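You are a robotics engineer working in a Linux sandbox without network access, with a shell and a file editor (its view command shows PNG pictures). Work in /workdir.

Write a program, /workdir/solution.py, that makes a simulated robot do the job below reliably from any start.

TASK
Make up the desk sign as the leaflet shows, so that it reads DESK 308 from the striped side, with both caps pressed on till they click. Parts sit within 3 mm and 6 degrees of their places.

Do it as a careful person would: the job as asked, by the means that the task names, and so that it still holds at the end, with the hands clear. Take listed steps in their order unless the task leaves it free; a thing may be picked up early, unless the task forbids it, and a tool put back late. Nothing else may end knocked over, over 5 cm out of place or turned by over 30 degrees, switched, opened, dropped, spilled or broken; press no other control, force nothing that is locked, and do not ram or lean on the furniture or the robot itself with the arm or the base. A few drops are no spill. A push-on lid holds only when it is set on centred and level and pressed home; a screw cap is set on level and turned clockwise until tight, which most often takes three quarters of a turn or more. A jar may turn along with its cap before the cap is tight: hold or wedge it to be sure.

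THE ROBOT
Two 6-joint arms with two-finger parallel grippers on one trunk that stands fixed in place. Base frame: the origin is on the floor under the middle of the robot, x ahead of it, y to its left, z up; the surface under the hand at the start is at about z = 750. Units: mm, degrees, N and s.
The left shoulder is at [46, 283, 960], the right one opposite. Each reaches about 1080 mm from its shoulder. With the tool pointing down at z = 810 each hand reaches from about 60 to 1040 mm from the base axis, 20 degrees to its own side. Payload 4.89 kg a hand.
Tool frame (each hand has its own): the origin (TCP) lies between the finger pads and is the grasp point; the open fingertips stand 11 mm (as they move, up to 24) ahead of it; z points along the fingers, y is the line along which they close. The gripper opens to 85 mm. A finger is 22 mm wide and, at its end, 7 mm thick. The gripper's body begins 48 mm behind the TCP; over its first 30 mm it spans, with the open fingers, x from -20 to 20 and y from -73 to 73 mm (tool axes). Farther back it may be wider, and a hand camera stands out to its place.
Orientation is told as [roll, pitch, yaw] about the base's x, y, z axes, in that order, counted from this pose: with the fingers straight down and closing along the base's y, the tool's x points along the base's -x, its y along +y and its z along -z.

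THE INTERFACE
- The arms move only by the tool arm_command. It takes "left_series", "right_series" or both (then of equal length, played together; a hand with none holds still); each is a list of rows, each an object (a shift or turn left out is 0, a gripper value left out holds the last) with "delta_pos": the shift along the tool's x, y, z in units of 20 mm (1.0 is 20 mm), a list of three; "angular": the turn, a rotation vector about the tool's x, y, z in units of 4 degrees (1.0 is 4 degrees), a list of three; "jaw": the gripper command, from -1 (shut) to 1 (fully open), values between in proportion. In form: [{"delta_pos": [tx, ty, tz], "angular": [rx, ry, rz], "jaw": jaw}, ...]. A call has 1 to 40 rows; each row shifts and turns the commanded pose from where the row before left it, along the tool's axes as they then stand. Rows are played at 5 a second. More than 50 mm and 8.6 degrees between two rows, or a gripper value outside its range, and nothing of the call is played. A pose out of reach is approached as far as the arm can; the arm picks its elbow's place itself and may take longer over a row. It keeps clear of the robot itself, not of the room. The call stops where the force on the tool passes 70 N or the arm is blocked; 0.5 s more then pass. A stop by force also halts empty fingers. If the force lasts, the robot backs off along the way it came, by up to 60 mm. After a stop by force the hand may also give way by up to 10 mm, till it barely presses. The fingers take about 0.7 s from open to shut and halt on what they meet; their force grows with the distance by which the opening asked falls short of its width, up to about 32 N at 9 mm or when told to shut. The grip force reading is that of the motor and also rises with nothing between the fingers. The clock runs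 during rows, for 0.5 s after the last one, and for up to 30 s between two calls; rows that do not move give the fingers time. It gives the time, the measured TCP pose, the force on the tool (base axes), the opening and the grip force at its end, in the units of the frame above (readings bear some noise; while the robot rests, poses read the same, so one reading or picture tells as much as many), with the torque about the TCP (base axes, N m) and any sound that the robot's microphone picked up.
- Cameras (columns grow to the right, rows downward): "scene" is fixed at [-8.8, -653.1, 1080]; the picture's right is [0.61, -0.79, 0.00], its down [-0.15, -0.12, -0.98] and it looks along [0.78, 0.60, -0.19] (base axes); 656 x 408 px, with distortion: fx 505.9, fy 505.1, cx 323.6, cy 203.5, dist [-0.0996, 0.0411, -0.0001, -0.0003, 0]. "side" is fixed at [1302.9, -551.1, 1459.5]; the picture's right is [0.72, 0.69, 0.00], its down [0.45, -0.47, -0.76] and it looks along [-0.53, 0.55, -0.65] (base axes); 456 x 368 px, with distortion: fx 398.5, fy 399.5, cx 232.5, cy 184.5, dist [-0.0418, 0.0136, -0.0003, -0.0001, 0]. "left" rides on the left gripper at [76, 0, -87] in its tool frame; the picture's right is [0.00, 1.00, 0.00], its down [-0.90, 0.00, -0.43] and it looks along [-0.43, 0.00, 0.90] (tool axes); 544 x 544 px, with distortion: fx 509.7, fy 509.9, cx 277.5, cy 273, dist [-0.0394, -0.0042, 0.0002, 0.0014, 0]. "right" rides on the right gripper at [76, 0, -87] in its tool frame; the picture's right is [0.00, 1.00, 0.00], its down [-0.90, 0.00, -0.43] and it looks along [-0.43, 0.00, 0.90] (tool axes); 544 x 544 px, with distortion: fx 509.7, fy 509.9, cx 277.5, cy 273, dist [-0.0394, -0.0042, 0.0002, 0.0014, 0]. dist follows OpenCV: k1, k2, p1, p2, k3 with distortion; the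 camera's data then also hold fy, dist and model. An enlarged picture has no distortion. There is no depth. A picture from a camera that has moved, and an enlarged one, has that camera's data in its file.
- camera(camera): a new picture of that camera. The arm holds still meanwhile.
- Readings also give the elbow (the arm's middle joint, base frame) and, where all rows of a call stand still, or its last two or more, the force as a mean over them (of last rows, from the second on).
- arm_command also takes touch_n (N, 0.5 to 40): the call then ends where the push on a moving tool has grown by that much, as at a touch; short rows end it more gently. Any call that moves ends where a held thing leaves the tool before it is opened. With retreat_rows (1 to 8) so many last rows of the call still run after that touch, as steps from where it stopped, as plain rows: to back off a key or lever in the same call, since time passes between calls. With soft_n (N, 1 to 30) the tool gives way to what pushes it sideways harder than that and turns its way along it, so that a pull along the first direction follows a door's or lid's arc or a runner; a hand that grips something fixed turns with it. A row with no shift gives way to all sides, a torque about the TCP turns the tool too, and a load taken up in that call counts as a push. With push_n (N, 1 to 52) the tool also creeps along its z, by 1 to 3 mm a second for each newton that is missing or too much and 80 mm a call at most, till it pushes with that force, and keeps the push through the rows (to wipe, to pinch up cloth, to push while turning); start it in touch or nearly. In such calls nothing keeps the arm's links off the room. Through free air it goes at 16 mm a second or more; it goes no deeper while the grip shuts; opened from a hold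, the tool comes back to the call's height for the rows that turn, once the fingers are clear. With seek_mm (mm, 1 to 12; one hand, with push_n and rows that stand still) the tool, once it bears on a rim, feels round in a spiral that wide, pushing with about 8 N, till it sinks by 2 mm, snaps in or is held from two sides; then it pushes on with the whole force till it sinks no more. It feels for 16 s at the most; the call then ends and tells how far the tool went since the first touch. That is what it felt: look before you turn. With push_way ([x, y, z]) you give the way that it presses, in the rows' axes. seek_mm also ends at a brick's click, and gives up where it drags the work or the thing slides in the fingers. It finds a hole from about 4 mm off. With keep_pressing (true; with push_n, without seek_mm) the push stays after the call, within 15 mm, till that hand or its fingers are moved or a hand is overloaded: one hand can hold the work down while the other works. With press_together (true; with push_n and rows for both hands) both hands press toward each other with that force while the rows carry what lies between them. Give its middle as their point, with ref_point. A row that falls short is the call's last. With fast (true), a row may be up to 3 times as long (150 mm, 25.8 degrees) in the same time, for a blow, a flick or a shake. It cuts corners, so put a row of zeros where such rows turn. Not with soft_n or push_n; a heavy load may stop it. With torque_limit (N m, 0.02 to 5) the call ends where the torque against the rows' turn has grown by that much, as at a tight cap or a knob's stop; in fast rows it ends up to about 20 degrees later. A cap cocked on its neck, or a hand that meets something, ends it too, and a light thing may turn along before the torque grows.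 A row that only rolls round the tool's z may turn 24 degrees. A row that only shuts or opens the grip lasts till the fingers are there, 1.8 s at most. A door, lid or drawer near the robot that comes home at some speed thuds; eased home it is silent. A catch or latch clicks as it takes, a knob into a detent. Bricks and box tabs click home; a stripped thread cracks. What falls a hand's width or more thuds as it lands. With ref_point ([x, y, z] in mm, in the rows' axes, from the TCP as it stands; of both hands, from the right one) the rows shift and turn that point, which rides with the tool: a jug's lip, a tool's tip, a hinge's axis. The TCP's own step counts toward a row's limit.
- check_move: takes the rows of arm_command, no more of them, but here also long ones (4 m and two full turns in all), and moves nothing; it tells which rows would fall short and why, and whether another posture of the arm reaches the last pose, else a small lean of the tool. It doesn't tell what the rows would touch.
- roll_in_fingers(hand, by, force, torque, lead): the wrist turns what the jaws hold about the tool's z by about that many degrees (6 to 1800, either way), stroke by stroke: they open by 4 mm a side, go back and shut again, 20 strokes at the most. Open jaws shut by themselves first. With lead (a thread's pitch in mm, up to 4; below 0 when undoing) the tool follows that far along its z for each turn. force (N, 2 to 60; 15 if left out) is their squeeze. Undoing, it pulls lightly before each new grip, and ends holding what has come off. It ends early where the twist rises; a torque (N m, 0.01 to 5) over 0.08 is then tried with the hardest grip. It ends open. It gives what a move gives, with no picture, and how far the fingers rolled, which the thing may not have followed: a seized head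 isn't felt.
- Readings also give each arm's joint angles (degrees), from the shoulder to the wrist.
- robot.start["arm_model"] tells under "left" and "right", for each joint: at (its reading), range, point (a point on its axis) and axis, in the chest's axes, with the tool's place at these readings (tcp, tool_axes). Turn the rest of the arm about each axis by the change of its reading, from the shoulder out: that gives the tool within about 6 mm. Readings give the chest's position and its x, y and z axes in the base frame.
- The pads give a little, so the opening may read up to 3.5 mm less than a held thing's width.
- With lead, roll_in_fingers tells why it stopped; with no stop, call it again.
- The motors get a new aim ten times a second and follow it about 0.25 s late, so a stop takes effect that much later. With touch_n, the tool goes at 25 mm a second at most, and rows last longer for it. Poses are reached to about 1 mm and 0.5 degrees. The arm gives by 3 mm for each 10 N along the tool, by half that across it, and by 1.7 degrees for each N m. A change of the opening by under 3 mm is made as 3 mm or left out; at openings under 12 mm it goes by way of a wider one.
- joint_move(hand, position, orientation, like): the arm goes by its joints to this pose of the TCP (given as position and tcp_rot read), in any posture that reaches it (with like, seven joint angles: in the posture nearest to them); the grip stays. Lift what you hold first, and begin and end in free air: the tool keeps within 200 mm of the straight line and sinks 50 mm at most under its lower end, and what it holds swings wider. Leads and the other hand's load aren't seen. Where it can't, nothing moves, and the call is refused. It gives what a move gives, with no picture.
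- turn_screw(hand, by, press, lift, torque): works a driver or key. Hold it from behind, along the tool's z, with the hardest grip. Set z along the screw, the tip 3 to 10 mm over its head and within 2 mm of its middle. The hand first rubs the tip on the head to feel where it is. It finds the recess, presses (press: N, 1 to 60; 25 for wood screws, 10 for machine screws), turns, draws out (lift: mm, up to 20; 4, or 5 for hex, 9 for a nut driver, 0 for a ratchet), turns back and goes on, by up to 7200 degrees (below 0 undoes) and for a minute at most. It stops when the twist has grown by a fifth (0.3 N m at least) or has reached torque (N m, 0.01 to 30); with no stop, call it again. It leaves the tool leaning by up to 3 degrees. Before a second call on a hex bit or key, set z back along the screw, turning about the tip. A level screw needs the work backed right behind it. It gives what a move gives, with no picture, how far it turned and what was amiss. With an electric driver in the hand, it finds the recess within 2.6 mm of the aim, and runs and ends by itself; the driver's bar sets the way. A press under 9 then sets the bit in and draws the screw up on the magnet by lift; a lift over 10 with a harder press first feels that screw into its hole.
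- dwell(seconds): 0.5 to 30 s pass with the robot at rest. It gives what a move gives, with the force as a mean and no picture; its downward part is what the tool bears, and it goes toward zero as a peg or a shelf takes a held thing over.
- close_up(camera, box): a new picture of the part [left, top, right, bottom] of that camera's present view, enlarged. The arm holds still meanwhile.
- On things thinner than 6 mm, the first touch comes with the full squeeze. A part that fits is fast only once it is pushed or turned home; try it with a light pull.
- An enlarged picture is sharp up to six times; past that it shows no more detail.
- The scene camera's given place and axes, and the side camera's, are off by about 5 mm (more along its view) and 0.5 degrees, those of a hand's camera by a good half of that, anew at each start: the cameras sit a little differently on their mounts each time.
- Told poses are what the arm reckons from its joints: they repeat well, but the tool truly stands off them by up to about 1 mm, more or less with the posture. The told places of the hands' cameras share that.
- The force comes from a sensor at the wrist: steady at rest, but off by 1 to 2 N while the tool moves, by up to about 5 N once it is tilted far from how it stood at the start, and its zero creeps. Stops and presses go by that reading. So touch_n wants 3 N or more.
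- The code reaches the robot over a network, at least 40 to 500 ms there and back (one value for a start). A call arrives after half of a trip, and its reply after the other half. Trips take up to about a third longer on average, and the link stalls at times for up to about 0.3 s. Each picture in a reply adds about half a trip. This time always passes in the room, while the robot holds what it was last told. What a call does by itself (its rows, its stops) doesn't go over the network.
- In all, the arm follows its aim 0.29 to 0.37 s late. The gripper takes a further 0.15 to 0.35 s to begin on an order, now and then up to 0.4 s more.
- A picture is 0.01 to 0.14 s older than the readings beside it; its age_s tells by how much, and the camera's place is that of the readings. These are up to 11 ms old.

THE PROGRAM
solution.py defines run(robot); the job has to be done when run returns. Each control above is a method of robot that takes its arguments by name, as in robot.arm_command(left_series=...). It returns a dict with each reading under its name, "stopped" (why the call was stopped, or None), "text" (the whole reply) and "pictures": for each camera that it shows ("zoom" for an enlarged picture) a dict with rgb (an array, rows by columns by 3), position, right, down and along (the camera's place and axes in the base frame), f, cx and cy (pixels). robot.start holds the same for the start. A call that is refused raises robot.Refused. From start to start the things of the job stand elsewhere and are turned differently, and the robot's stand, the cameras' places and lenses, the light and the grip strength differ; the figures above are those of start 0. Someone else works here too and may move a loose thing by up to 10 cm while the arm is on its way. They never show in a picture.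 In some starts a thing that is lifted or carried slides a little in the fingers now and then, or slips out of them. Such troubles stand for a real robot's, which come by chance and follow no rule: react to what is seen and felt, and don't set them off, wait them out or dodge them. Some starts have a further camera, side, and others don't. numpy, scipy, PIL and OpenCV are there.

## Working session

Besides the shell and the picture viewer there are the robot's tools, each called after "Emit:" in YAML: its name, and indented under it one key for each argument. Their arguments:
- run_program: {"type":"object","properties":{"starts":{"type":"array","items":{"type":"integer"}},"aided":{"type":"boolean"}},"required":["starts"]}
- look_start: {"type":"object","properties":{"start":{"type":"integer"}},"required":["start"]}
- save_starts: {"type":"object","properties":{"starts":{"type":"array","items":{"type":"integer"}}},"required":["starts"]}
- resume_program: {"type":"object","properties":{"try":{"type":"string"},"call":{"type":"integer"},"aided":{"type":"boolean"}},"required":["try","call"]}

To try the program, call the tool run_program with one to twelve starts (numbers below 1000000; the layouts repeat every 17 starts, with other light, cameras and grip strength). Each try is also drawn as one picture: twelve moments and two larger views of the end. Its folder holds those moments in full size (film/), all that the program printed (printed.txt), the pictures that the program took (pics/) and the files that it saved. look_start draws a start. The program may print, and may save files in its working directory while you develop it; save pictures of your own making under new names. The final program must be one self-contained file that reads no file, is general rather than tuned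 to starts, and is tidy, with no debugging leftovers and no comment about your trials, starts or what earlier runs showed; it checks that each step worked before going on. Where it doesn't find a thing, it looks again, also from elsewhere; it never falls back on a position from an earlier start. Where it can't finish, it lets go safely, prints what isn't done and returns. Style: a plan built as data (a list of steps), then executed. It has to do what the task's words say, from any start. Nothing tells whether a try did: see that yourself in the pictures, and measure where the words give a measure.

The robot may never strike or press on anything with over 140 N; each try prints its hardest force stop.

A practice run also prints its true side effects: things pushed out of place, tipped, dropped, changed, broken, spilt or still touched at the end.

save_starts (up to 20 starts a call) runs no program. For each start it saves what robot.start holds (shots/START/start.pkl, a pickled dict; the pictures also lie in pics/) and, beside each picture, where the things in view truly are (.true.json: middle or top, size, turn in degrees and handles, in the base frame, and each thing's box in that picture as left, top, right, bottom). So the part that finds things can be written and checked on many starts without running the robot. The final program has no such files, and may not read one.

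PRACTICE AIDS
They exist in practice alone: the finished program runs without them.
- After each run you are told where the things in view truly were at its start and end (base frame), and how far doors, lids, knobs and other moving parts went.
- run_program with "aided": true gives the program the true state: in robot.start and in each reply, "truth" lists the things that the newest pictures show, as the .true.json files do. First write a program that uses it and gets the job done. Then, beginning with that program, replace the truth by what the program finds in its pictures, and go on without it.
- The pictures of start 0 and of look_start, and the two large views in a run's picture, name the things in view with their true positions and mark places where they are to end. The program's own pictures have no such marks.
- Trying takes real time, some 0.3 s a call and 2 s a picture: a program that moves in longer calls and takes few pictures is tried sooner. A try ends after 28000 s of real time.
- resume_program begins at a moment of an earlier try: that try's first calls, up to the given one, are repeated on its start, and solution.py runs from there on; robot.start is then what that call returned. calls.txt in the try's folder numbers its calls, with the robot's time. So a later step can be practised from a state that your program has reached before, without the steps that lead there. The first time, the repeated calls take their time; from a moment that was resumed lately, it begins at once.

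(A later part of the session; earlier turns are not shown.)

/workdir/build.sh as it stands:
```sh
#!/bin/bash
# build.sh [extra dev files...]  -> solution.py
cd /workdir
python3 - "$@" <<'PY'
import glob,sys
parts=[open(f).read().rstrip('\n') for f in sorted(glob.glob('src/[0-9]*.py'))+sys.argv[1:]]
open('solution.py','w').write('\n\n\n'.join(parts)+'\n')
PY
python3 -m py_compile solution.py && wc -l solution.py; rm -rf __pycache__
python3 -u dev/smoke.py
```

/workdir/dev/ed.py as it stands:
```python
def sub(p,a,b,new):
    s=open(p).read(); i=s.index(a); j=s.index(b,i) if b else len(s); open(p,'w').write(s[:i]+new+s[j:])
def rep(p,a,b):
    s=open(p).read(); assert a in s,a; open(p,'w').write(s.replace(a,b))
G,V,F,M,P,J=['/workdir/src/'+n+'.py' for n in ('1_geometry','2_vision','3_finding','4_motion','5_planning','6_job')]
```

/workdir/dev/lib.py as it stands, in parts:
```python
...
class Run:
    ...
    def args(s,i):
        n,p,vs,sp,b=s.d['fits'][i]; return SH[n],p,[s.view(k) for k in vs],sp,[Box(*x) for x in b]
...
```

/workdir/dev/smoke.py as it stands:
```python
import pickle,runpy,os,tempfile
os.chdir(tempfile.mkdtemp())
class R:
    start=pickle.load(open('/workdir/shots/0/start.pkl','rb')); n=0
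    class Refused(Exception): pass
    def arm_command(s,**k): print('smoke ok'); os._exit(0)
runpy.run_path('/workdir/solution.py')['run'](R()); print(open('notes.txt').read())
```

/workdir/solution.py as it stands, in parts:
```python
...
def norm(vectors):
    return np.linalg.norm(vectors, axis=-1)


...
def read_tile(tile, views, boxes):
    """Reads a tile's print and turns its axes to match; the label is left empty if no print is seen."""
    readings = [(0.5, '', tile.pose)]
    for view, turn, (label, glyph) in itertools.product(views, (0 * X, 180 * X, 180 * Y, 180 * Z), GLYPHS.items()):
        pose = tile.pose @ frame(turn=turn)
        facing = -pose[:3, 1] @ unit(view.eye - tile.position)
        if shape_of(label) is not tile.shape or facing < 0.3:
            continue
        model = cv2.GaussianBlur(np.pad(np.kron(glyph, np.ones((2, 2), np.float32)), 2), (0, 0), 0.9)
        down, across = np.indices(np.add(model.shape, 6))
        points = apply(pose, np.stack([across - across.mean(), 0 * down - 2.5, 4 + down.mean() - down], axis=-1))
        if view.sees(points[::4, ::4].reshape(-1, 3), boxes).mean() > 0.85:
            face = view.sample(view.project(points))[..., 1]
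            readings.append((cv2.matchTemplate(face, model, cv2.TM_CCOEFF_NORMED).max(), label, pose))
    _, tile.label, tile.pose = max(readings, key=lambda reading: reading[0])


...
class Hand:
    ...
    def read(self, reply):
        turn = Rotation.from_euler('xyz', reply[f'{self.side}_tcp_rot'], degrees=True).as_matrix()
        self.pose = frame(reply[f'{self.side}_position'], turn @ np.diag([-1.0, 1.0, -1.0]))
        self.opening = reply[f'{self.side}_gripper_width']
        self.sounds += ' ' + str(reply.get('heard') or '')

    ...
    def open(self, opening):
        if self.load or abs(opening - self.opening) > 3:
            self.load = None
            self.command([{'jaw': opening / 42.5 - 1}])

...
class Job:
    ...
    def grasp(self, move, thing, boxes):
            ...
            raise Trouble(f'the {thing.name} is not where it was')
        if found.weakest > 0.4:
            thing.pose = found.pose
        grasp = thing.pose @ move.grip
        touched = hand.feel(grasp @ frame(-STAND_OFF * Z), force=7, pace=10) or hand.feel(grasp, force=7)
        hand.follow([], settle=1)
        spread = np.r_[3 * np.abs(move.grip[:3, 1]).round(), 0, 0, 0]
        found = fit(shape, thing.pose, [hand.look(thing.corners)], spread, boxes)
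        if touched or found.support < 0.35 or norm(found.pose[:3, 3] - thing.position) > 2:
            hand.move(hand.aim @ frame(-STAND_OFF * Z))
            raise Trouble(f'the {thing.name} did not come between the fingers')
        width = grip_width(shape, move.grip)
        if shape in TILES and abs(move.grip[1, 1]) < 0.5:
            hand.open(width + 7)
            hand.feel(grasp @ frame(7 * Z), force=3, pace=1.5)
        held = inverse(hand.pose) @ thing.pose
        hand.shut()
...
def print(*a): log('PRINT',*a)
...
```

```bash
cd /workdir && cat src/4_motion.py
```

```text
# ---------------------------------------------------------------------------------------------------
# The arms
# ---------------------------------------------------------------------------------------------------

# How far a hand stands back before and after a grip, and by how much its jaws open to let go.
STAND_OFF = 55
RELEASE = 12

# slack: how much farther the arm could stretch; twist: the last joint; links: points along wrist and forearm.
Posture = namedtuple('Posture', 'slack twist links')


class Arm:
    """The kinematics of one arm, elbow up, from the robot's own model of it."""

    def __init__(self, model, chest):
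        points, axes = np.array(model['point']), np.array(model['axis'])
        side = axes[1] * np.sign(axes[1][1])
        flat = points - np.outer(points @ side, side)
        self.base = points[0] + chest
        self.offset = (points[6] - points[0]) @ side
        self.upper, self.fore = norm(flat[3] - flat[1]), norm(flat[4] - flat[3])
        self.knuckle = abs((points[6] - points[4]) @ axes[5])
        self.tool = abs((model['tcp'] - points[5]) @ axes[6])

    def wrist_axes(self, position, pointing):
        """The wrist's middle, the normal of the arm's plane and the direction of the last link but one."""
        wrist = position - self.tool * pointing
        out = (wrist - self.base)[:2]
        heading = np.arctan2(out[1], out[0]) - np.arcsin(np.clip(self.offset / norm(out), -1, 1))
        side = np.array([-np.sin(heading), np.cos(heading), 0])
        return wrist, side, unit(np.cross(pointing, side))

    def posture(self, pose):
        wrist, side, link = self.wrist_axes(pose[:3, 3], pose[:3, 2])
        bend = wrist - self.knuckle * link
        end = bend - self.offset * side
        span = norm(end - self.base)
        opening = np.arccos(np.clip((self.upper ** 2 + span ** 2 - self.fore ** 2) / (2 * self.upper * span), -1, 1))
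        way = (end - self.base) / span
        elbow = self.base + self.upper * (np.cos(opening) * way + np.sin(opening) * np.cross(way, side))
        twist = np.degrees(np.arctan2(link @ pose[:3, 1], -link @ pose[:3, 0]))
        links = np.vstack([np.linspace(wrist, bend, 3), np.linspace(bend, end, 4), np.linspace(end, elbow, 8)])
        return Posture(self.upper + self.fore - span, twist, links)

    def reaches(self, pose, slack=4.0):
        posture = self.posture(pose)
        return posture.slack >= slack and abs(posture.twist) <= 170 and posture.links[0, 0] > 270

    def raised(self, pose, height):
        """The pose lifted to a height, and drawn in toward the shoulder as far as the reach needs."""
        pose = shifted(pose, max(0, height - pose[2, 3]) * Z)
        inward = unit((self.base - pose[:3, 3]) * (1, 1, 0))
        for _ in range(80):
            if self.posture(pose).slack >= 3:
                break
            pose = shifted(pose, 4 * inward)
        return pose

    def sweep(self, start, end, pace):
        """Poses, one to a row, from start to end, with the last joint kept within its range."""
        twists = self.posture(start).twist, self.posture(end).twist

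        def between(share):
            mix = start + share * (end - start)
            pointing = unit(mix[:3, 2])
            link = self.wrist_axes(mix[:3, 3], pointing)[2]
            straight = frame(mix[:3, 3], np.array([-link, np.cross(link, pointing), pointing]).T)
            return straight @ frame(turn=(twists[0] + share * (twists[1] - twists[0])) * Z)

        probes = [between(share) for share in np.linspace(0, 1, 7)]
        turn = 6 * max(norm(turn_of(inverse(a) @ b)) for a, b in zip(probes, probes[1:]))
        count = int(np.ceil(max(norm(end[:3, 3] - start[:3, 3]) / pace, turn / 7.5) - 0.01))
        return [between((row + 1) / count) for row in range(count)]


@functools.lru_cache(maxsize=None)
def hand_points(opening):
    """Points over the hand, and the room that each of them needs."""
    boxes = gripper_boxes(opening) + [CAMERA_BOX]
    groups = [surface(solid, 5 if index < 2 else 8 if index < 6 else 16) for index, solid in enumerate(boxes)]
    room = [np.full(len(group), 0.8 if index < 2 else 2 if index < 8 else 5) for index, group in enumerate(groups)]
    return np.vstack(groups), np.concatenate(room)


class Hand:
    """One arm with its gripper and camera. load is the thing it holds, with its pose in the tool's axes."""

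    LINK_RADIUS = 55

    def __init__(self, robot, side):
        self.robot, self.side = robot, side
        self.arm = Arm(robot.start['arm_model'][side], np.array(robot.start['chest position']))
        self.rest = frame((330, 1.15 * self.arm.base[1], DESK + 380), 180 * Y)
        self.mount = np.eye(4)
        self.calibrated = False
        self.camera_offsets = []
        self.load = None
        self.span = 0.0
        self.sounds = ''
        self.read(robot.start)
        self.aim = self.pose

    def read(self, reply):
        turn = Rotation.from_euler('xyz', reply[f'{self.side}_tcp_rot'], degrees=True).as_matrix()
        self.pose = frame(reply[f'{self.side}_position'], turn @ np.diag([-1.0, 1.0, -1.0]))
        self.opening = reply[f'{self.side}_gripper_width']
        self.sounds += ' ' + str(reply.get('heard') or '')

    def clicked(self):
        return 'snap' in self.sounds or 'click' in self.sounds

    def held(self):
        """The load where it is now, with the gripper, camera and arm that hold it."""
        links = [Box(frame(point), np.full(3, 45)) for point in self.arm.posture(self.pose).links]
        holder = placed(gripper_boxes(self.opening) + [CAMERA_BOX], self.pose) + links
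        return Thing(self.load.shape, self.pose @ self.load.pose, self.load.label, holder)

    def call(self, control, **arguments):
        try:
            return control(**arguments)
        except self.robot.Refused as refusal:
            self.aim = self.pose
            raise Trouble(f'a call for the {self.side} hand was refused: {refusal}') from None

    def command(self, rows, **options):
        """Plays rows; tells whether they were stopped."""
        reply = self.call(self.robot.arm_command, **{f'{self.side}_series': rows}, **options)
        self.read(reply)
        if reply['stopped'] or 'push_n' in options:
            self.aim = self.pose
        if self.load and self.opening < 0.6 * self.span:
            name, self.load = self.load.name, None
            raise Trouble(f'the {name} slipped out of the fingers')
        return bool(reply['stopped'])

    def follow(self, path, settle=0, **options):
        """Goes through poses, one to a row; tells whether the hand was stopped on the way."""
        rows = []
        for pose in path:
            step = inverse(self.aim) @ pose
            rows.append({'delta_pos': (step[:3, 3] / 20).tolist(), 'angular': (turn_of(step) / 4).tolist()})
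            self.aim = pose
        rows += [{}] * settle
        return any(self.command(rows[first:first + 40], **options) for first in range(0, len(rows), 40))

    def feel(self, goal, force=6, pace=5):
        """Moves in a straight line till it touches something; tells whether it did."""
        return self.follow(self.arm.sweep(self.aim, goal, pace), touch_n=force)

    def sink(self, height, force):
        """Goes slowly straight down to a height or till it touches something; tells whether it did."""
        return self.feel(shifted(self.aim, (height - self.aim[2, 3]) * Z), force, pace=1.5)

    def push(self, force, motions):
        """Presses straight down, and meanwhile goes through some motions from where it is, one to a row."""
        self.follow([motion @ self.aim for motion in motions], push_n=force, push_way=(-self.aim[2, :3]).tolist())

    def glide(self, path):
        """Follows a path through free air to its end. The aim is drawn toward where the hand really gets."""
        for _ in range(3):
            if path and self.follow(path, settle=1):
                self.follow([], settle=4)
                raise Trouble(f'the {self.side} arm was stopped on its way')
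            drift = inverse(self.aim) @ self.pose
            if norm(drift[:3, 3]) < 2.5:
                self.aim = self.aim @ frame(0.4 * drift[:3, 3], 0.4 * turn_of(drift))
                return
            path, self.aim = self.arm.sweep(self.pose, self.aim, 10), self.pose
        raise Trouble(f'the {self.side} arm fell short')

    def move(self, goal, pace=10):
        self.glide(self.arm.sweep(self.aim, goal, pace))

    def clearance(self, pose, opening, boxes, cargo=()):
        """The least room, beyond what is needed, between hand, arm and cargo and the boxes or the desk."""
        points, room = hand_points(round(opening))
        links = self.arm.posture(pose).links
        points = np.vstack([apply(pose, np.vstack([points, *cargo])), links])
        room = np.r_[room, np.zeros(len(points) - len(room) - len(links)), np.full(len(links), self.LINK_RADIUS)]
        return (np.minimum(distances(points, boxes), points[:, 2] - DESK) - room).min()

    def cargo(self):
        """Points over the load, as it is held and as it would hang after sliding down in the fingers."""
        if not self.load:
            return []
        points = apply(self.load.pose, surface(self.load.shape.boxes[0], 10))
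        return [points, points - self.pose[2, :3] * min(35, 2 * self.load.shape.half[2])]

    def travel(self, goal, boxes):
        """Goes to a pose by the lowest way that keeps well clear of the boxes."""
        start, cargo = self.aim, self.cargo()
        ends = [(pose, self.clearance(pose, self.opening, boxes, cargo)) for pose in (start, goal)]
        over = frame((600, self.arm.base[1] / 2, 0), 180 * Y)

        def margin(pose):
            wanted = min(min(room, 20) - 1 + 0.3 * (norm(pose[:2, 3] - end[:2, 3]) + norm(turn_of(inverse(end) @ pose)))
                         for end, room in ends)
            return self.clearance(pose, self.opening, boxes, cargo) - min(wanted, 25)

        ways = []
        for detour, height in itertools.product(([], [over]), (130, 170, 220, 290)):
            knots = [start] + [self.arm.raised(pose, DESK + height) for pose in [start] + detour + [goal]] + [goal]
            path = [pose for a, b in zip(knots, knots[1:]) for pose in self.arm.sweep(a, b, 25 if cargo else 35)]
            ways.append((min(map(margin, path), default=0), path))
            if ways[-1][0] >= 0:
                break
        least, path = max(ways, key=lambda way: way[0])
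        if least < -15:
            raise Trouble(f'the {self.side} arm has no clear way')
        self.glide(path)

    def align(self, goal, points):
        """Brings points of the tool over their places at a goal. Tiny moves are coarse, so it hops there anew."""
        for attempt in range(6):
            if norm((apply(self.pose, points) - apply(goal, points))[:, :2]).max() > 0.5 + 0.05 * attempt:
                self.glide([shifted(goal, 5 * goal[:3, 1] + 3 * Z), goal])

    def open(self, opening):
        if self.load or abs(opening - self.opening) > 3:
            self.load = None
            self.command([{'jaw': opening / 42.5 - 1}])

    def shut(self):
        self.command([{'jaw': -1}])
        self.span = self.opening

    def let_go(self, wider=RELEASE):
        self.open(self.opening + wider)
        self.move(self.aim @ frame(-STAND_OFF * Z))

    def lift(self):
        """Lifts the load clear and tells whether that worked; if something holds it back, it is put back."""
        start = self.aim
        stuck = self.feel(shifted(start, 30 * Z), force=9)
        if stuck:
            self.move(start)
        return not stuck

    def look(self, points=None):
        """Takes a picture: of all that the camera sees, or enlarged round some points."""
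        sample = self.robot.start['pictures'][self.side]
        size = np.array(sample['rgb'].shape[1::-1])
        low, high = 0 * size, size
        if points is not None:
            seen = apply(inverse(self.pose @ CAMERA @ self.mount), points)
            flat = seen[:, :2] / np.maximum(seen[:, 2:], 1)
            pixels = np.clip(flat * sample['f'] + (sample['cx'], sample['cy']), 0, size)
            side = np.clip(np.ptp(pixels, axis=0).max() + 60, 130, size.min())
            low = np.clip((pixels.min(axis=0) + pixels.max(axis=0) - side) / 2, 0, size - side)
            high = low + side
        reply = self.call(self.robot.close_up, camera=self.side, box=[int(value) for value in (*low, *high)])
        view = View(reply['pictures']['zoom'], self.mount, placed(gripper_boxes(self.opening), self.pose))
        self.camera_offsets.append(inverse(view.told) @ self.pose)
        self.pose = view.told @ np.mean(self.camera_offsets, axis=0)
        return view

    def gauge(self, view):
        """Trues the load's place between the fingers from a view of it upright; gives how far it has slid down."""
        shape, held = self.load.shape, self.held().pose
        best = max((fit(shape, shifted(held, -slide * Z), [view], (0, 1, 2, 0, 0, 0))
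                    for slide in np.arange(0, min(40, 2 * shape.half[2]), 3)), key=quality)
        if best.support < 0.8:
            return 0
        self.load.pose = self.load.pose @ frame((inverse(held) @ best.pose)[1, 3] * Y)
        return max(0, held[2, 3] - best.pose[2, 3])

    def sight(self, pose, points, boxes):
        """The share of the points that the camera would see from a pose, past boxes, fingers and load."""
        seen = apply(inverse(pose @ CAMERA), points)
        own = placed(gripper_boxes(self.opening) + solids(filter(None, [self.load])), pose)
        inside = (np.abs(seen[:, :2]) < 0.5 * seen[:, 2:]).all(axis=1)
        return np.mean(inside & ~hidden(points, (pose @ CAMERA)[:3, 3], boxes + own, 0.45))

    def lookout(self, pose, asides, points, boxes):
        """Of some poses beside this one, the first with room round it and a good sight of the points."""
        poses = [self.arm.raised(shifted(pose, aside), DESK + 120) for aside in asides]
        return max(poses, key=lambda each: (min(12, self.clearance(each, self.opening, boxes, self.cargo()[:1])),
                                            min(0.25, self.sight(each, points, boxes))))

    def viewpoint(self, target, heading, tilt, distance, boxes):
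        """(How far off, the tool's pose) for the nearest thing to a look along heading, tilt from plumb."""
        camera = frame(target, heading * Z) @ frame(turn=(180 - tilt) * Y) @ frame(turn=90 * Z) @ frame(-distance * Z)
        ideal = camera @ inverse(CAMERA)
        hinge = unit(np.cross(Z, self.arm.base - target))
        options = itertools.product(range(0, 90, 6), (0, 15, -15, 30, -30, 60, -60, 90, -90))
        for lean, swing in sorted(options, key=lambda option: option[0] + 0.6 * abs(option[1])):
            pose = turned(turned(ideal, swing * Z, target), lean * hinge, target)
            if pose[2, 2] < -0.55 and self.arm.reaches(pose, 12) and self.clearance(pose, 85, boxes, self.cargo()) > 25:
                return lean + 0.6 * abs(swing), pose
        return np.inf, None
```

```bash
cd /workdir && cat src/5_planning.py; sed -n 1,235p src/6_job.py
```

```text
# ---------------------------------------------------------------------------------------------------
# Choosing a hand and a grip
# ---------------------------------------------------------------------------------------------------

# start, end: the part's poses; grip: the tool's pose in the part's axes; opening: the jaws' before they shut.
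Move = namedtuple('Move', 'hand start end grip opening')

# pose: where the shut fingers set in; stroke: their way from there; on_top: whether they bear on the thing.
Slide = namedtuple('Slide', 'hand pose stroke on_top')

# Where the hands meet, well away from the desk's edges, and the point toward which far things are fetched.
MEETING = (710, 0, DESK + 190)
NEARBY = (600, 0, DESK + 190)


def alike(shape, pose):
    """The poses that come to the same for a part."""
    if shape is CAP and abs(pose[2, 2]) < 0.9:
        return [pose]
    return [pose @ frame(turn=angle * Z) for angle in range(0, 360, {CAP: 30, RAIL: 180}.get(shape, 360))]


def grip_width(shape, grip):
    return 2 * shape.half @ np.abs(grip[:3, 1])


def drawn_back(tool, extent):
    """The tool's pose, moved so that its camera sees as far as that along the tool's x."""
    return tool @ frame(max(0, extent - 50) * (X - Z))


def place_pads(shape, axes, settings):
    """The grip with these tool axes whose pads cover the part best and touch nothing else in any (pose, boxes)."""
    half = np.abs(axes.T) @ shape.half
    tips = np.array(list(itertools.product(np.arange(-12, 13, 2.0), [0], np.arange(-half[2], 11, 0.5))))
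    extent = (0, 0, 6.5) if shape is CAP else np.minimum(shape.half - 0.5, 30) * (np.abs(axes[:, 1]) < 0.5)
    patch = np.array(list(itertools.product(*(np.linspace(-each, each, 13 if each else 1) for each in extent)))) @ axes
    weights = np.exp(-(norm(patch) / 16) ** 2)
    inside = np.minimum(11 - np.abs(patch[:, 0] - tips[:, :1]), 3 * (tips[:, 2:] - patch[:, 2]))
    cover = np.sqrt(np.maximum(inside, 0) / 11) @ weights / weights.sum() - 0.001 * np.abs(tips[:, 0])
    outline = [(0, 0)] + [(side * 11, -back) for side in (-1, 1) for back in (0, 12, 24)] + [(-15, -37), (15, -37)]
    rim = np.array([(x, side * (half[1] + out), z) for x, z in outline for side in (-1, 1) for out in (0, 12)])
    points = (tips[:, None] + rim).reshape(-1, 3) @ axes.T
    for pose, boxes in settings:
        there = apply(pose, points)
        room = np.minimum(distances(there, near(boxes, pose[:3, 3], 70)) - 0.5, there[:, 2] - DESK)
        cover[room.reshape(len(tips), -1).min(axis=1) < 1.4] = 0
    if cover.max() < (0.1 if shape is CAP else 0.02):
        return None
    return frame(axes @ (tips[cover.argmax()] - fingertip(2 * half[1]) * Z), axes)


def workable(hand, pose, width, opening, boxes):
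    """Whether a hand can get to a pose and away from it, both with open jaws and with the part in them."""
    stages = [(pose, opening), (pose, width), (shifted(pose, 15 * Z), width), (shifted(pose, 40 * Z), width),
              (pose @ frame(-0.4 * STAND_OFF * Z), opening), (pose @ frame(-STAND_OFF * Z), opening)]
    return all(hand.arm.reaches(stage) and hand.clearance(stage, jaws, boxes) > 0 for stage, jaws in stages)


def strain(hand, pose):
    """How awkward a tool pose is: leaning, stretched or wound up."""
    posture = hand.arm.posture(pose)
    if pose[2, 2] > -0.45 or posture.slack < 0 or abs(posture.twist) > 168 or posture.links[:, 2].min() < DESK + 70:
        return np.inf
    return np.degrees(np.arccos(min(-pose[2, 2], 1))) + 0.4 * max(0, 25 - posture.slack) + 0.02 * abs(posture.twist)


def plan_move(hands, thing, ends, boxes, closings=(Y, -Y)):
    """The least awkward way to bring a thing to one of the poses in one grip; None if there is none."""
    shape, options = thing.shape, []
    starts = alike(shape, thing.pose) if shape is CAP else [thing.pose]
    for hand, closing, angle in itertools.product(hands, closings, range(0, 360, 5)):
        across = np.roll(closing, 1)
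        axes = frame(turn=angle * closing)[:3, :3] @ np.array([across, closing, np.cross(across, closing)]).T
        rough = frame(-16 * axes[:, 2], axes)
        picks, places = ([(strain(hand, pose @ rough), pose) for pose in poses if pose[2, :3] @ axes[:, 2] < -0.45]
                         for poses in (starts, ends))
        options += [(a + b + 0.02 * max(a, b) ** 1.5, hand, start, end, axes)
                    for (a, start), (b, end) in itertools.product(picks, places) if a + b < np.inf]
    for _, hand, start, end, axes in sorted(options, key=lambda option: option[0])[:400]:
        grip = place_pads(shape, axes, ((start, boxes + thing.holder), (end, boxes)))
        if grip is None:
            continue
        width = grip_width(shape, grip)
        if workable(hand, end @ grip, width, width + RELEASE, boxes):
            for opening in (width + 24, width + 9):
                if workable(hand, start @ grip, width, opening, boxes + thing.holder):
                    return Move(hand, start, end, grip, opening)
    return None


def free_places(shape, free, boxes, beside):
    """A few places on the bare desk with room round them, within reach of both hands and not far from a point."""
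    cells, free = GRID[::8, ::8].reshape(-1, 3), free[::8, ::8].ravel()
    room = np.minimum(free, distances(cells, boxes)) - shape.half.max()
    merit = np.minimum(room, 90) - 0.15 * norm(cells - (680, 0, DESK)) - 0.05 * norm(cells - beside)
    merit[room < 10] = -np.inf
    for _ in range(4):
        if merit.max() > -np.inf:
            yield cells[merit.argmax()]
            merit[norm(cells - cells[merit.argmax()]) < 100] = -np.inf


def desk_poses(shape, up, place):
    """The part resting at a place with one of its axes up, at various headings."""
    across = np.roll(up, 1)
    axes = np.array([across, np.cross(up, across), up])
    return [frame(place + shape.half @ np.abs(up) * Z, heading * Z) @ frame(turn=axes) for heading in range(0, 360, 30)]


def upward(pose):
    """The part's axis that points most nearly up."""
    return max((X, Y, Z, -X, -Y, -Z), key=lambda axis: pose[2, :3] @ axis)


def plan_halt(hands, thing, seating, free, boxes):
    """A move to a free place that leaves a thing upright, or a quarter turn from it, and ready for the next grip."""
    shape = thing.shape
    places = list(free_places(shape, free, boxes, thing.position))

    def open_to(tool):
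        tool = shifted(tool, 10 * Z)
        return strain(seating.hand, tool) < np.inf and workable(seating.hand, tool, 0, seating.opening + 10, boxes)

    def ready(pose, up):
        if up[0]:
            return any(open_to(pose @ frame(turn=50 * up[0] * Y) @ frame(25 * Z, 180 * axis)) for axis in (X, Y))
        return up[1] or any(open_to(each @ seating.grip) for each in alike(shape, pose))

    for up, place in itertools.product({CAP: (Z, X, -X), RAIL: (Z, Y, -Y)}.get(shape, (Z, X, -X, Y, -Y)), places):
        edges = (Z, -Z, X, -X) if shape is DIGIT_TILE else (Z, -Z)
        ends = [pose for pose in desk_poses(shape, up, place) if ready(pose, up)]
        move = plan_move(hands, thing, ends, boxes, edges if up[1] else (Y, -Y))
        if move:
            return move
    return None


def plan_lift(hands, thing, boxes):
    """For a fallen tile or rail, a square grip that leaves its middle free for the other hand. The move has no end."""
    if thing.shape is CAP or thing.pose[2, 2] > 0.9:
        return None
    face = Z if thing.shape is RAIL and abs(thing.pose[2, 1]) < 0.7 else Y
    closing, aside = {DIGIT_TILE: (X, 0), WORD_TILE: (Z, 29), RAIL: (Y + Z - face, 45)}[thing.shape]
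    half = np.r_[13 if aside else 18, thing.shape.half[1:]]
    for hand, offset in itertools.product(hands, (frame(aside * X), frame(-aside * X))):
        portion = Thing(Shape([box(-half, half)]), thing.pose @ offset)
        move = plan_move([hand], portion, [portion.pose], boxes, (closing, -closing))
        if move and abs(face @ move.grip[:3, 2]) > 0.98 and abs(offset[0, 3] + move.grip[0, 3]) > aside - 3:
            return Move(hand, thing.pose, None, offset @ move.grip, move.opening)
    return None


def plan_touch(hands, points, boxes, pushed=()):
    """(hand, pose at the first point) for the least awkward way of the shut fingertips to some points, or None."""
    options = []
    for hand, lean, swing, twist in itertools.product(hands, range(0, 61, 3), range(0, 360, 45), range(0, 360, 30)):
        heading = bearing(points[0] - hand.arm.base) + swing
        axes = frame(turn=heading * Z) @ frame(turn=(180 - lean) * Y) @ frame(turn=twist * Z)
        poses = [shifted(axes, point) @ frame(-fingertip(0) * Z) for point in points]
        options.append((max(strain(hand, pose) for pose in poses), hand, poses))
    for cost, hand, poses in sorted(options, key=lambda option: option[0]):
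        if (cost < np.inf and hand.clearance(poses[0], 0, pushed) > 0
                and all(hand.arm.reaches(pose, 8) and hand.clearance(pose, 0, boxes) > 0 for pose in poses)):
            return hand, poses[0]
    return None


def ways_out(thing, boxes):
    """Shifts over the desk that leave more room for the gripper round a thing or bring it nearer, best first."""
    points = surface(Box(thing.pose, thing.shape.half - 2), 6)
    middle = points[norm(points - thing.position) < 45]

    def overlap(shift):
        return np.sum(distances(points + shift, boxes) == 0)

    def merit(shift):
        fingers = min(distances(middle + shift, boxes).min(), 30)
        gripper = min(distances(thing.position[None] + shift + 55 * Z, boxes)[0], 90)
        return fingers + gripper - 0.2 * norm(thing.position + shift - NEARBY)

    doubt = min(overlap(0), 0.1 * len(points))
    shifts = [shift for length in (60, 35, 15) for shift in ring(0, length, 16)
              if all(overlap(share * shift) <= (1 - share) * doubt for share in np.linspace(0.2, 1, 8))]
    return sorted(shifts, key=merit, reverse=True)


def ways_round(hands, thing, boxes):
    """The ways out that bring a thing nearer, round the boxes, to an open place within easy reach; best first."""
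    shifts = 10 * (np.indices((61, 61, 1)).reshape(3, -1).T - (30, 30, 0))
    places, points = thing.position + shifts, surface(Box(thing.pose, thing.shape.half - 2), 15)
    passable = np.all([distances(point + shifts, boxes) for point in points], axis=0).reshape(61, 61)
    handy = np.any([norm((places - hand.arm.base)[:, :2]) < 880 for hand in hands], axis=0)
    reached, steps = passable & (handy & (distances(places + 30 * Z, boxes) > 70)).reshape(61, 61), 0
    for _ in range(80):
        reached, steps = ndimage.binary_dilation(reached, mask=passable), steps + ~reached

    def remaining(shift):
        return steps.flat[norm(shifts - shift).argmin()]

    return [shift for shift in sorted(ways_out(thing, boxes), key=remaining) if remaining(shift) <= remaining(0)]


def plan_push(hands, thing, shifts, boxes):
    """A way to push a cap, or a long thing sideways at its middle or near an end, by one of the shifts; or None."""
    half = thing.shape.half
    shifts = [shift for shift in shifts if thing.shape is CAP or abs(unit(shift) @ thing.pose[:3, 0]) < 0.42]
    for offset, shift in itertools.product((0, -0.7, 0.7), shifts):
        behind = apply(thing.pose, offset * half * X) - (half[1] + 25) * unit(shift)
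        behind[2], stroke = DESK + 9, shift + 10 * unit(shift)
        touch = plan_touch(hands, np.linspace(behind, behind + stroke, 3), boxes, solids([thing]))
        if touch:
            return Slide(*touch, stroke, False)
    return None


def plan_draw(hands, thing, shifts, boxes):
    """A way to draw a light thing along under the fingertips, by one of the shifts; None if there is none."""
    top = thing.position + (thing.shape.half / np.maximum(np.abs(thing.pose[2, :3]), 0.01)).min() * Z
    for shift in shifts:
        touch = plan_touch(hands, np.linspace(top, top + shift, 3) + 8 * Z, boxes)
        if touch:
            return Slide(*touch, shift, True)
    return None


def offering(giver, taker):
    """The pose in which one hand holds its load out to the other: top first, unless the fingers cover that."""
    toward = bearing(taker.arm.base - giver.arm.base)
    way = frame(turn=toward * Z)[:3, :3] @ (X + Z)
    first = giver.load.pose[:3, 2 if abs(giver.load.pose[2, 2]) < 0.8 else 1]
    poses = [frame(MEETING, (toward + swing) * Z) @ frame(turn=(180 - lean) * Y) @ frame(turn=twist * Z)
             for swing, lean, twist in itertools.product((0, 20, -20), (45, 60), range(0, 360, 10))]
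    return max(filter(giver.arm.reaches, poses), key=lambda pose: way @ pose[:3, :3] @ first)
# ---------------------------------------------------------------------------------------------------
# The job
# ---------------------------------------------------------------------------------------------------

# Where each hand looks the desk over from: x, y to its own side, height above the desk, pitch ahead.
LOOKOUTS = ((770, 130, 350, 0), (770, 410, 350, 0), (600, 410, 370, 30), (520, 410, 430, 0),
            (640, 210, 420, -25), (520, 130, 430, 0), (600, 130, 370, 30))

# Where a part does not go in: the radii with which it is rubbed on the rim, and the shifts along the stand to try.
# The rail tips in the fingers when it misses a pin, so it is put down and picked up anew instead.
RUBS = (1.3, 2.3)
PROBES = (0, 0, 2, -2)

TRIES = 15


class Job:
    """What is known of the desk, and the actions on it. One hand works while the other rests."""

    def __init__(self, robot):
        self.hands = [Hand(robot, 'left'), Hand(robot, 'right')]
        self.stand = None
        self.things = []
        self.spots = []
        self.blanks = []
        self.seated = []
        self.clicked = []
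        self.free = None
        self.surveys = 0
        self.stale = True
        self.busy = None
        self.baffled = None

    def seat(self, step):
        return self.stand.pose @ frame(step.seat)

    def parts(self, stand_pose):
        return [Thing(shape_of(step.part), stand_pose @ frame(step.seat)) for step in self.seated]

    def sign(self):
        return [self.stand] + self.parts(self.stand.pose) if self.stand else []

    def railed(self):
        return any(step.part == 'rail' for step in self.seated)

    def obstacles(self, *but):
        """Boxes round all that is in the way, but for some things or hands. A hand counts while it has a load."""
        loads = [hand.held() for hand in self.hands if hand.load and hand not in but]
        things = [thing for thing in self.sign() + self.things + loads if thing not in but]
        return ROOM + solids(things) + [solid for load in loads for solid in load.holder]

    def undone(self):
        return [step for step in PLAN if step not in (self.clicked if step.clicks else self.seated)]

    def park(self, hands):
        for hand in hands:
            if norm(hand.pose[:3, 3] - hand.rest[:3, 3]) > 20:
                hand.travel(hand.rest, self.obstacles(hand))

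    def go(self, hand, pose):
        self.park(other for other in self.hands if other is not hand and not other.load)
        hand.travel(pose, self.obstacles(hand))

    # ----- Looking -----

    def circle(self, hands, thing, sights):
        """Views of a thing at several (heading, tilt, distance), by the hand that gets there best."""
        middle, boxes = thing.corners.mean(axis=0), self.obstacles(*hands)
        tours = [(hand, [hand.viewpoint(middle, *sight, boxes) for sight in sights]) for hand in hands]
        hand, tour = min(tours, key=lambda each: sum(min(off, 150) for off, _ in each[1])
                         + 0.05 * norm(middle - each[0].arm.base))
        views = []
        for _, pose in tour:
            if pose is not None:
                self.go(hand, pose)
                if not hand.load:
                    hand.open(85)
                views.append(hand.look(thing.corners))
        return views

    def swerve(self):
        """The angle by which close looks are turned aside, so that they come from elsewhere after each survey."""
        return 18 * np.sin(2.4 * (self.surveys - 1))

    def overview(self):
        """Views of the whole desk, from other places each time."""
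        aside = 45 * min(self.surveys, 1) * frame(turn=137 * self.surveys * Z)[:3, 0]
        self.surveys += 1
        views = []
        for hand in self.hands:
            for x, y, height, pitch in LOOKOUTS:
                pose = frame(aside + (x, y * np.sign(hand.arm.base[1]), DESK), (180 - pitch) * Y)
                self.go(hand, hand.arm.raised(pose, DESK + height))
                hand.open(85)
                views.append(hand.look())
        return views

    def true_camera(self, hand):
        """Finds how a hand's camera sits on its mount, from views of the stand from all round."""
        ahead = bearing(self.stand.position - hand.arm.base)
        sights = ((-135, 28, 250), (-70, 52, 340), (-30, 26, 340), (30, 52, 250), (70, 26, 250), (135, 40, 340))
        views = self.circle([hand], self.stand, [(ahead + turn, tilt, distance) for turn, tilt, distance in sights])
        fits = [fit(STAND, self.stand.pose, [view], (14, 14, 12, 0, 0, 3), solids(self.things)) for view in views]
        fits = [each for each in fits if each.support > 0.55 and each.weakest > 0.45]
        if len(fits) < 4:
            raise Trouble('the stand was not seen clearly')
        self.stand.pose = calibrate(fits, hand.mount)
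        hand.calibrated = True

    def find_stand(self, views):
        """Finds the stand. Tiles may hide its stripe, so once it has any it is taken to face as it did."""
        guesses = likely_poses(STAND, views, solids(self.things))
        if self.seated:
            guesses = [guess @ frame(turn=180 * Z * (guess[:3, 0] @ self.stand.pose[:3, 0] < 0))
                       for guess in guesses + [self.stand.pose]]
        fits = [fit(STAND, guess, views, (4, 4, 0, 0, 0, 2), solids(self.things + self.parts(guess)))
                for guess in guesses]
        if not fits:
            raise Trouble('the stand was not found')
        rough = [hand for hand in self.hands if not hand.calibrated]
        found = fits[self.surveys // 3 % len(fits)] if rough else max(fits, key=quality)
        self.stand = Thing(STAND, found.pose)
        for hand in rough[::-1]:
            self.true_camera(hand)

    def survey(self):
        """Finds everything on the desk anew."""
        views = self.overview()
        before, self.things = self.things, find_leaflet(raised_print(views))
        self.find_stand(views)
        self.things += find_blocks(views, self.sign() + self.things)
        if not self.railed():
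            self.things += find_rail(views, self.sign() + self.things)
        self.things += find_strays(views, self.stand, self.sign() + self.things)
        missed = [thing for thing in before if thing.shape in (RAIL, CAP, *TILES)
                  and not near(solids(self.things), thing.position, 5)]
        self.spots = [thing for thing in self.things if thing.label == 'spot'] + missed
        self.things = [thing for thing in self.things if thing.label != 'spot']
        self.free = free_radius(views)

    def examine(self, thing):
        """Looks at a thing from several sides to learn what it is and just how it lies."""
        heading = bearing(thing.position)
        if thing.shape in TILES and abs(thing.pose[2, 1]) < 0.7:
            heading = bearing(thing.pose[:3, 1])
        plain = thing.label and not near(solids(self.sign()), thing.position, 50)
        turns = (-50, 0, 50) if plain else (-135, -45, 45, 135)
        views = self.circle(self.hands, thing, [(heading + self.swerve() + turn, 42, 280) for turn in turns])
        return bool(views) and identify(thing, views, self.obstacles(thing))

    def blocks(self):
        return [thing for thing in self.things if thing.label == 'block']

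    def strays(self):
        """The spots of the last overview, then those that closer looks round the stand and the blocks show."""
        while self.spots:
            yield self.spots.pop(0)
        for thing in [self.stand] + self.blocks():
            area = Thing(Shape([box((-170, -110, 0), (170, 110, 30))]), thing.pose)
            sights = [(40 * self.surveys + turn, 30, 340) for turn in range(0, 360, 60)]
            views = self.circle(self.hands, area, sights)
            if len(views) > 2:
                spots = find_strays(views, self.stand, self.sign() + self.things)
                yield from (spot for spot in spots if near(solids([area]), spot.position, 40))

    def candidates(self, step):
        """Things that may be a step's part, likeliest first. Spots are looked into only as they come up."""
        shape, seat = shape_of(step.part), self.seat(step)[:3, 3]
        kin = [thing for thing in self.things if thing.shape is shape]
        kin.sort(key=lambda thing: (not thing.label, norm(thing.position - seat)))
        others = [thing for thing in kin if thing.label not in (step.part, '')]
        yield from (thing for thing in kin if thing not in others)
        if shape is CAP:
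            self.spots.sort(key=lambda spot: abs(np.log(spot.shape.half[:2].max() / 11)))
        half = shape.half.max() * np.array([0.8, 0.8, 0.3]) + 15
        for spot in () if shape is RAIL else self.strays():
            thing = Thing(Shape([box(-half, half)]), frame(spot.position))
            tiles = solids(each for each in self.sign() + self.things if each.shape in TILES)
            if self.examine(thing) and self.examine(thing) and not near(tiles, thing.position, 3):
                self.things.append(thing)
                if thing.shape is shape:
                    yield thing
        yield from others

    def miss(self, thing):
        """A part is not at its place: it has been moved, unless that place has been mistaken for one before."""
        if not near(self.blanks, thing.position, 15):
            self.blanks += solids([thing])
            raise Trouble(f'the {thing.name} is not where it was')

    def find(self, step):
        """The part for a step, freshly examined. A tile that is out of its block may have its print hidden."""
        shape, blocks = shape_of(step.part), solids(self.blocks())
        for thing in self.candidates(step):
            if not self.examine(thing):
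                if thing.label == step.part:
                    self.miss(thing)
            elif thing.label == step.part:
                return thing
            elif thing.shape is shape and not thing.label and distances(thing.corners + 4 * Z, blocks).all():
                return thing
        raise Trouble(f'the {step.part} was not found')

    def track_stand(self, views, covers):
        """Trues the stand's pose. A single view tells little about how it is turned."""
        boxes = solids(self.sign()[1:] + self.things + covers)
        spread = (6, 6, 0, 0, 0, 2 if len(views) > 1 else 0.1)
        found = fit(RAILED_STAND if self.railed() else STAND, self.stand.pose, views, spread, boxes)
        if found.support < 0.42 or found.weakest < 0.32:
            raise Trouble('the stand is not where it was')
        self.stand.pose = found.pose

    def inspect(self, step, hands):
        """Looks for a step's part at its place; tells whether it is there. If it lies askew, it counts as loose."""
        shape, seat = shape_of(step.part), self.seat(step)
        across = self.swerve() + bearing(self.stand.pose[:3, 1] * (self.stand.pose[:3, 1] @ self.stand.position))
        views = self.circle(hands, self.stand, ((across - 35, 55, 290), (across + 35, 30, 290)))
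        self.track_stand(views, [Thing(shape, seat)])
        seat = self.seat(step)
        boxes = solids(self.sign() + [thing for thing in self.things if thing.label != step.part])
        tilt = min(15, np.degrees(step.depth / shape.half[0]))
        for lift, spread in ((0, (1.5, 1.5, 2, 1, 1, 0.5)), (step.depth / 2, (4, 3, step.depth, 4, tilt, 1))):
            found = fit(shape, shifted(seat, lift * Z), views, spread, boxes)
            if found.support > 0.55 and found.weakest > 0.35:
                self.things = [thing for thing in self.things if norm(thing.position - found.pose[:3, 3]) > 10]
                error = inverse(seat) @ found.pose
                if norm(error[:3, 3]) < (4 if step.clicks else 2.6) and norm(turn_of(error)[:2]) < 5:
                    self.seated.append(step)
                else:
                    self.things.append(Thing(shape, found.pose, step.part))
                return True
        return False

    # ----- Handling -----
```

```bash
cd /workdir && sed -n 300,529p src/6_job.py
```

```text
    def hand_over(self, giver, step):
        """Passes a part to the other hand; gives that hand's move."""
        taker = next(hand for hand in self.hands if hand is not giver)
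        self.show(giver, taker)
        if norm(turn_of(inverse(giver.pose) @ offering(giver, taker))) > 30:
            self.show(giver, taker)
        thing, boxes = giver.held(), self.obstacles(giver)
        move = (self.plan_seating([taker], thing, step, boxes)
                or plan_halt([taker], thing, self.seating(step), self.free, boxes))
        if not move:
            raise Trouble(f'the {thing.name} cannot be handed over')
        self.grasp(move, thing, boxes + thing.holder)
        giver.let_go()
        return move

    def set_down(self, hand, pose):
        """Stands the load on the desk, feeling for it."""
        load, goal = hand.load, pose @ inverse(hand.load.pose)
        self.go(hand, shifted(goal, 40 * Z))
        if not hand.feel(shifted(goal, 4 * Z), force=4):
            hand.feel(shifted(goal, -3 * Z), force=3, pace=1)
        thing = Thing(load.shape, frame(np.r_[hand.held().position[:2], pose[2, 3]], pose[:3, :3]), load.label)
        hand.let_go(RELEASE if hand.opening > 10 else 4)
        self.things.append(thing)

    def lower(self, hand, goal, entry):
        """Lowers the load from its entry's height till it bears, rubbing it about while it is short of its goal."""
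        half = hand.load.shape.half
        above = shifted(goal, (entry + 3) * Z)
        if not hand.feel(above):
            hand.align(above, apply(hand.load.pose, [(-half[0], 0, -half[2]), (half[0], 0, -half[2])]))
            hand.sink(goal[2, 3] - 3, force=4)
        for rub in RUBS:
            if hand.pose[2, 3] - goal[2, 3] > 2:
                hand.push(4, map(frame, [*ring(0, rub, 7 + round(2 * rub)), 0]))
                hand.sink(goal[2, 3] - 3, force=3)
        if hand.pose[2, 3] - goal[2, 3] < entry - 3.5:
            hand.sink(goal[2, 3] - 5, force=8)

    def insert(self, hand, step, end):
        """Puts the load into its place, after a last look at both of them from beside it."""
        within = inverse(self.stand.pose) @ end
        hover = (105 - step.seat[2] + hand.load.shape.half[2]) * Z
        for probe in PROBES[:1] if hand.load.shape is RAIL else PROBES:
            goal = self.stand.pose @ within @ inverse(hand.load.pose)
            ready = drawn_back(shifted(goal, hover), hand.load.shape.half @ np.abs(hand.load.pose[0, :3]))
            asides = np.outer((-55, 55, -80, 80), goal[:3, 1] * np.copysign(1, goal[:3, 1] @ self.stand.pose[:3, 1]))
            self.go(hand, hand.lookout(ready, asides, apply(self.stand.pose, STAND.edges[:, :3]), self.obstacles(hand)))
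            view = hand.look()
            slide = hand.gauge(view)
            self.track_stand([view], [Thing(hand.load.shape, shifted(hand.held().pose, -slide * Z))])
            goal = self.stand.pose @ frame(probe * X) @ within @ inverse(hand.load.pose)
            self.go(hand, hand.arm.raised(goal, goal[2, 3] + hover[2] + slide))
            self.lower(hand, goal, step.depth + slide)
            if hand.pose[2, 3] - goal[2, 3] < slide + min(step.depth - 3.5, 6.5) or not hand.lift():
                hand.let_go()
                return
        raise Trouble(f'the {step.part} does not go in')

    def poise(self, hand, pose):
        """Brings the shut fingertips over a pose and lowers them till they touch."""
        self.go(hand, hand.arm.raised(pose, DESK + 130))
        hand.shut()
        hand.move(shifted(pose, 10 * Z))
        hand.sounds = ''
        hand.feel(shifted(pose, -18 * Z), force=4, pace=2)

    def drag(self, thing, slide):
        """Slides a thing over the desk with the shut fingertips. Where it gets to is seen in the next survey."""
        hand = slide.hand
        self.poise(hand, slide.pose)
        if slide.on_top:
            hand.push(4, map(frame, np.linspace(0, slide.stroke, 12)))
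        else:
            hand.move(shifted(hand.aim, 2.5 * Z))
            hand.feel(shifted(hand.aim, slide.stroke), force=35, pace=3)
            hand.follow([shifted(hand.aim, -6 * unit(slide.stroke))], settle=1)
        hand.move(hand.arm.raised(hand.aim, hand.aim[2, 3] + 30))
        thing.pose = shifted(thing.pose, slide.stroke)
        self.stale = True

    def fetch_part(self, thing):
        """Brings a part that cannot be gripped where it lies nearer, or into the open."""
        boxes = self.obstacles(thing)
        shifts = ways_round(self.hands, thing, boxes)[:14]
        narrow = thing.shape in (RAIL, CAP) and thing.position[2] < DESK + 12
        slide = narrow and plan_push(self.hands, thing, shifts, boxes) or plan_draw(self.hands, thing, shifts, boxes)
        if not slide:
            raise Trouble(f'the {thing.name} cannot be got at where it is')
        self.drag(thing, slide)

    def fetch_stand(self):
        """Pushes the stand nearer; tells whether there was a way to."""
        sign = Thing(Shape(STAND.boxes + solids(self.parts(frame()))), self.stand.pose)
        boxes = ROOM + solids(self.things)
        shifts = [shift for shift in ways_out(sign, boxes) if shift @ (NEARBY - sign.position) > 0]
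        slide = plan_push(self.hands, sign, shifts, boxes)
        if slide:
            self.drag(self.stand, slide)
        return bool(slide)

    def press(self, step):
        """Presses a cap with the shut fingertips, harder each time, till it clicks."""
        touch = plan_touch(self.hands, [apply(self.seat(step), (CAP.half[2] + 14) * Z)], self.obstacles())
        if not touch:
            raise Trouble('the cap is out of reach')
        hand, above = touch
        self.poise(hand, above)
        for force in (15, 30, 42, 52, 52):
            if not hand.clicked():
                hand.push(force, [frame()] * 8)
        hand.move(shifted(above, 15 * Z))
        if not hand.clicked():
            self.seated.remove(step)
            raise Trouble('the cap did not click')
        self.clicked.append(step)

    def plan_seating(self, hands, thing, step, boxes):
        return plan_move(hands, thing, alike(thing.shape, self.seat(step)), boxes) if thing.label == step.part else None

    def seating(self, step):
        """A grip by which some hand could seat a step's part when its turn comes; None if there is none."""
        steps = PLAN[:PLAN.index(step) + 1]
        *earlier, part = [Thing(shape_of(each.part), self.seat(each), each.part) for each in steps]
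        fixtures = [thing for thing in self.things if thing.label in ('block', 'leaflet')]
        return self.plan_seating(self.hands, part, step, ROOM + solids([self.stand] + earlier + fixtures))

    def choose(self, hands, thing, step):
        """The move that seats a thing, or else one that lifts it for the other hand or puts it down elsewhere."""
        boxes = self.obstacles(thing)
        hands = sorted(hands, key=lambda hand: -norm(hand.arm.base - self.seat(step)[:3, 3]))
        return (self.plan_seating(hands, thing, step, boxes) or plan_lift(hands, thing, boxes)
                or plan_halt(hands, thing, self.seating(step), self.free, boxes))

    def advance(self, step):
        """Brings a step's part to its seat, or else the part or the stand to a place where that is easier."""
        seatings = [self.seating(each) for each in PLAN[PLAN.index(step):]]
        if not all(seatings) and self.fetch_stand():
            return
        if not seatings[0]:
            raise Trouble('the stand is out of reach')
        thing = self.find(step)
        move = self.choose([hand for hand in self.hands if hand is not self.baffled], thing, step)
        if self.baffled and not move:
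            move = self.choose([self.baffled], thing, step)
        if move:
            self.carry(move, thing, step)
        else:
            self.fetch_part(thing)

    def carry(self, move, thing, step):
        """Makes a move with a step's part; if that ends at the seat, it checks that the part is there."""
        self.pick(move, thing)
        hand, _, end, _, _ = self.hand_over(move.hand, step) if move.end is None else move
        if norm(end[:3, 3] - self.seat(step)[:3, 3]) > 1:
            self.set_down(hand, end)
            return
        hand.sounds = ''
        self.insert(hand, step, end)
        if step.clicks and hand.clicked():
            self.seated.append(step)
            self.clicked.append(step)
        elif not self.inspect(step, [hand]):
            raise Trouble(f'the {step.part} is not in its place')

    def resting_place(self, hand):
        """A pose on a free place of the desk for a hand's load, upright if it can be; None if there is none."""
        shape, grip, boxes = hand.load.shape, inverse(hand.load.pose), self.obstacles(hand)
        ups = [Z] * int(grip[2, 2] < -0.45) + [upward(frame(turn=180 * X) @ hand.load.pose)]
        for gap, up, place in itertools.product((2, 10), ups, free_places(shape, self.free, boxes, hand.pose[:3, 3])):
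            for pose in sorted(desk_poses(shape, up, place), key=lambda each: strain(hand, each @ grip)):
                if workable(hand, shifted(pose @ grip, gap * Z), hand.opening, hand.opening + RELEASE, boxes):
                    return pose
        return None

    def unload(self):
        """Puts down whatever a hand still holds: on a free place, or else on what is right below it."""
        for hand in [hand for hand in self.hands if hand.load]:
            pose = self.resting_place(hand)
            if pose is None:
                hand.sink(DESK, force=4)
                hand.let_go()
            else:
                self.set_down(hand, pose)

    def attempt(self, step):
        """One try at a step; after any trouble the desk is looked over first."""
        if self.stale:
            self.unload()
            self.survey()
            if self.surveys > 1:
                self.inspect(step, self.hands)
            self.stale = False
        if step not in self.seated:
            self.advance(step)
        if step in self.seated and step in self.undone():
            self.press(step)

    def carry_out(self, step):
        """Tries a step till it is done. A hand that meets the same trouble twice running leaves it to the other."""
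        last = None
        for _ in range(TRIES):
            try:
                self.attempt(step)
                self.baffled = None
            except TROUBLES as trouble:
                print(f'{step.name}: {trouble}')
                self.baffled = self.busy if str(trouble) == last else None
                self.stale, last = True, str(trouble)
            if step not in self.undone():
                return True
        return False

    def work(self):
        for step in PLAN:
            if not self.carry_out(step) and not step.clicks:
                break
        for _ in range(3):
            try:
                self.unload()
                self.park(self.hands)
            except TROUBLES as trouble:
                print(f'clearing away: {trouble}')


def run(robot):
    job = Job(robot)
    job.work()
    print('Not done: ' + ', '.join(step.name for step in job.undone()) if job.undone() else 'The sign is made up.')
```

```bash
cd /workdir/dev && cp -r ../src ../src_v7 && python3 - <<'EOF'
from ed import *
rep(J,"        if touched or found.support < 0.35 or norm(found.pose[:3, 3] - thing.position) > 2:",
      "        if touched or (found.samples and found.support < 0.35) or norm(found.pose[:3, 3] - thing.position) > 2:")
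rep(F,"readings = [(0.5, '', tile.pose)]","readings = [(0.65, '', tile.pose)]")
EOF
cd /workdir && ./build.sh && awk 'length>120' solution.py | wc -l; python3 -m pyflakes solution.py 2>&1 | head; grep -n "open(\|truth\|pickle\|log" solution.py | head -20
```

```text
1959 solution.py
smoke ok
0
python3.13: No module named pyflakes
384:        shade = np.log(cv2.GaussianBlur(red, (0, 0), 0.8) + 0.1)
487:        return np.r_[np.sign(off) * np.sqrt(np.log1p(off ** 2)), 2 * values]
618:        shade = cv2.GaussianBlur(np.log(view.chart(view.rgb.mean(axis=2), height) + 20), (0, 0), 0.6)
708:    strange = [cv2.morphologyEx(mask * view.beside(alike_boxes, 2), cv2.MORPH_OPEN, np.ones((4, 4)))
741:                                          ([cv2.morphologyEx(mask, cv2.MORPH_OPEN, disc) for mask in black], [], 0.78),
1120:    def open(self, opening):
1130:        self.open(self.opening + wider)
1507:                    hand.open(85)
1524:                hand.open(85)
1604:            self.spots.sort(key=lambda spot: abs(np.log(spot.shape.half[:2].max() / 11)))
1673:        hand.open(move.opening)
1690:            hand.open(width + 7)
```

```bash
cd /workdir && python3 - <<'EOF'
import ast,re,collections
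src=open('solution.py').read()
t=ast.parse(src)
names=collections.Counter(re.findall(r'[A-Za-z_][A-Za-z_0-9]*',src))
for n in ast.walk(t):
    if isinstance(n,(ast.FunctionDef,ast.ClassDef)) and names[n.name]<2: print('unused',n.name)
for n in t.body:
    if isinstance(n,ast.Assign):
        for x in ast.walk(n.targets[0]):
            if isinstance(x,ast.Name) and names[x.id]<2: print('unused',x.id)
# unused args/locals
for f in ast.walk(t):
    if isinstance(f,ast.FunctionDef):
        loads={x.id for x in ast.walk(f) if isinstance(x,ast.Name) and isinstance(x.ctx,ast.Load)}
        for a in f.args.args:
            if a.arg not in loads and a.arg!='self': print('unused arg',f.name,a.arg)
        for x in ast.walk(f):
            if isinstance(x,ast.Name) and isinstance(x.ctx,ast.Store) and x.id not in loads and x.id!='_': print('unused local',f.name,x.id)
EOF
```

```text
unused run
unused local edge_chart layer
unused local edge_chart layer
```

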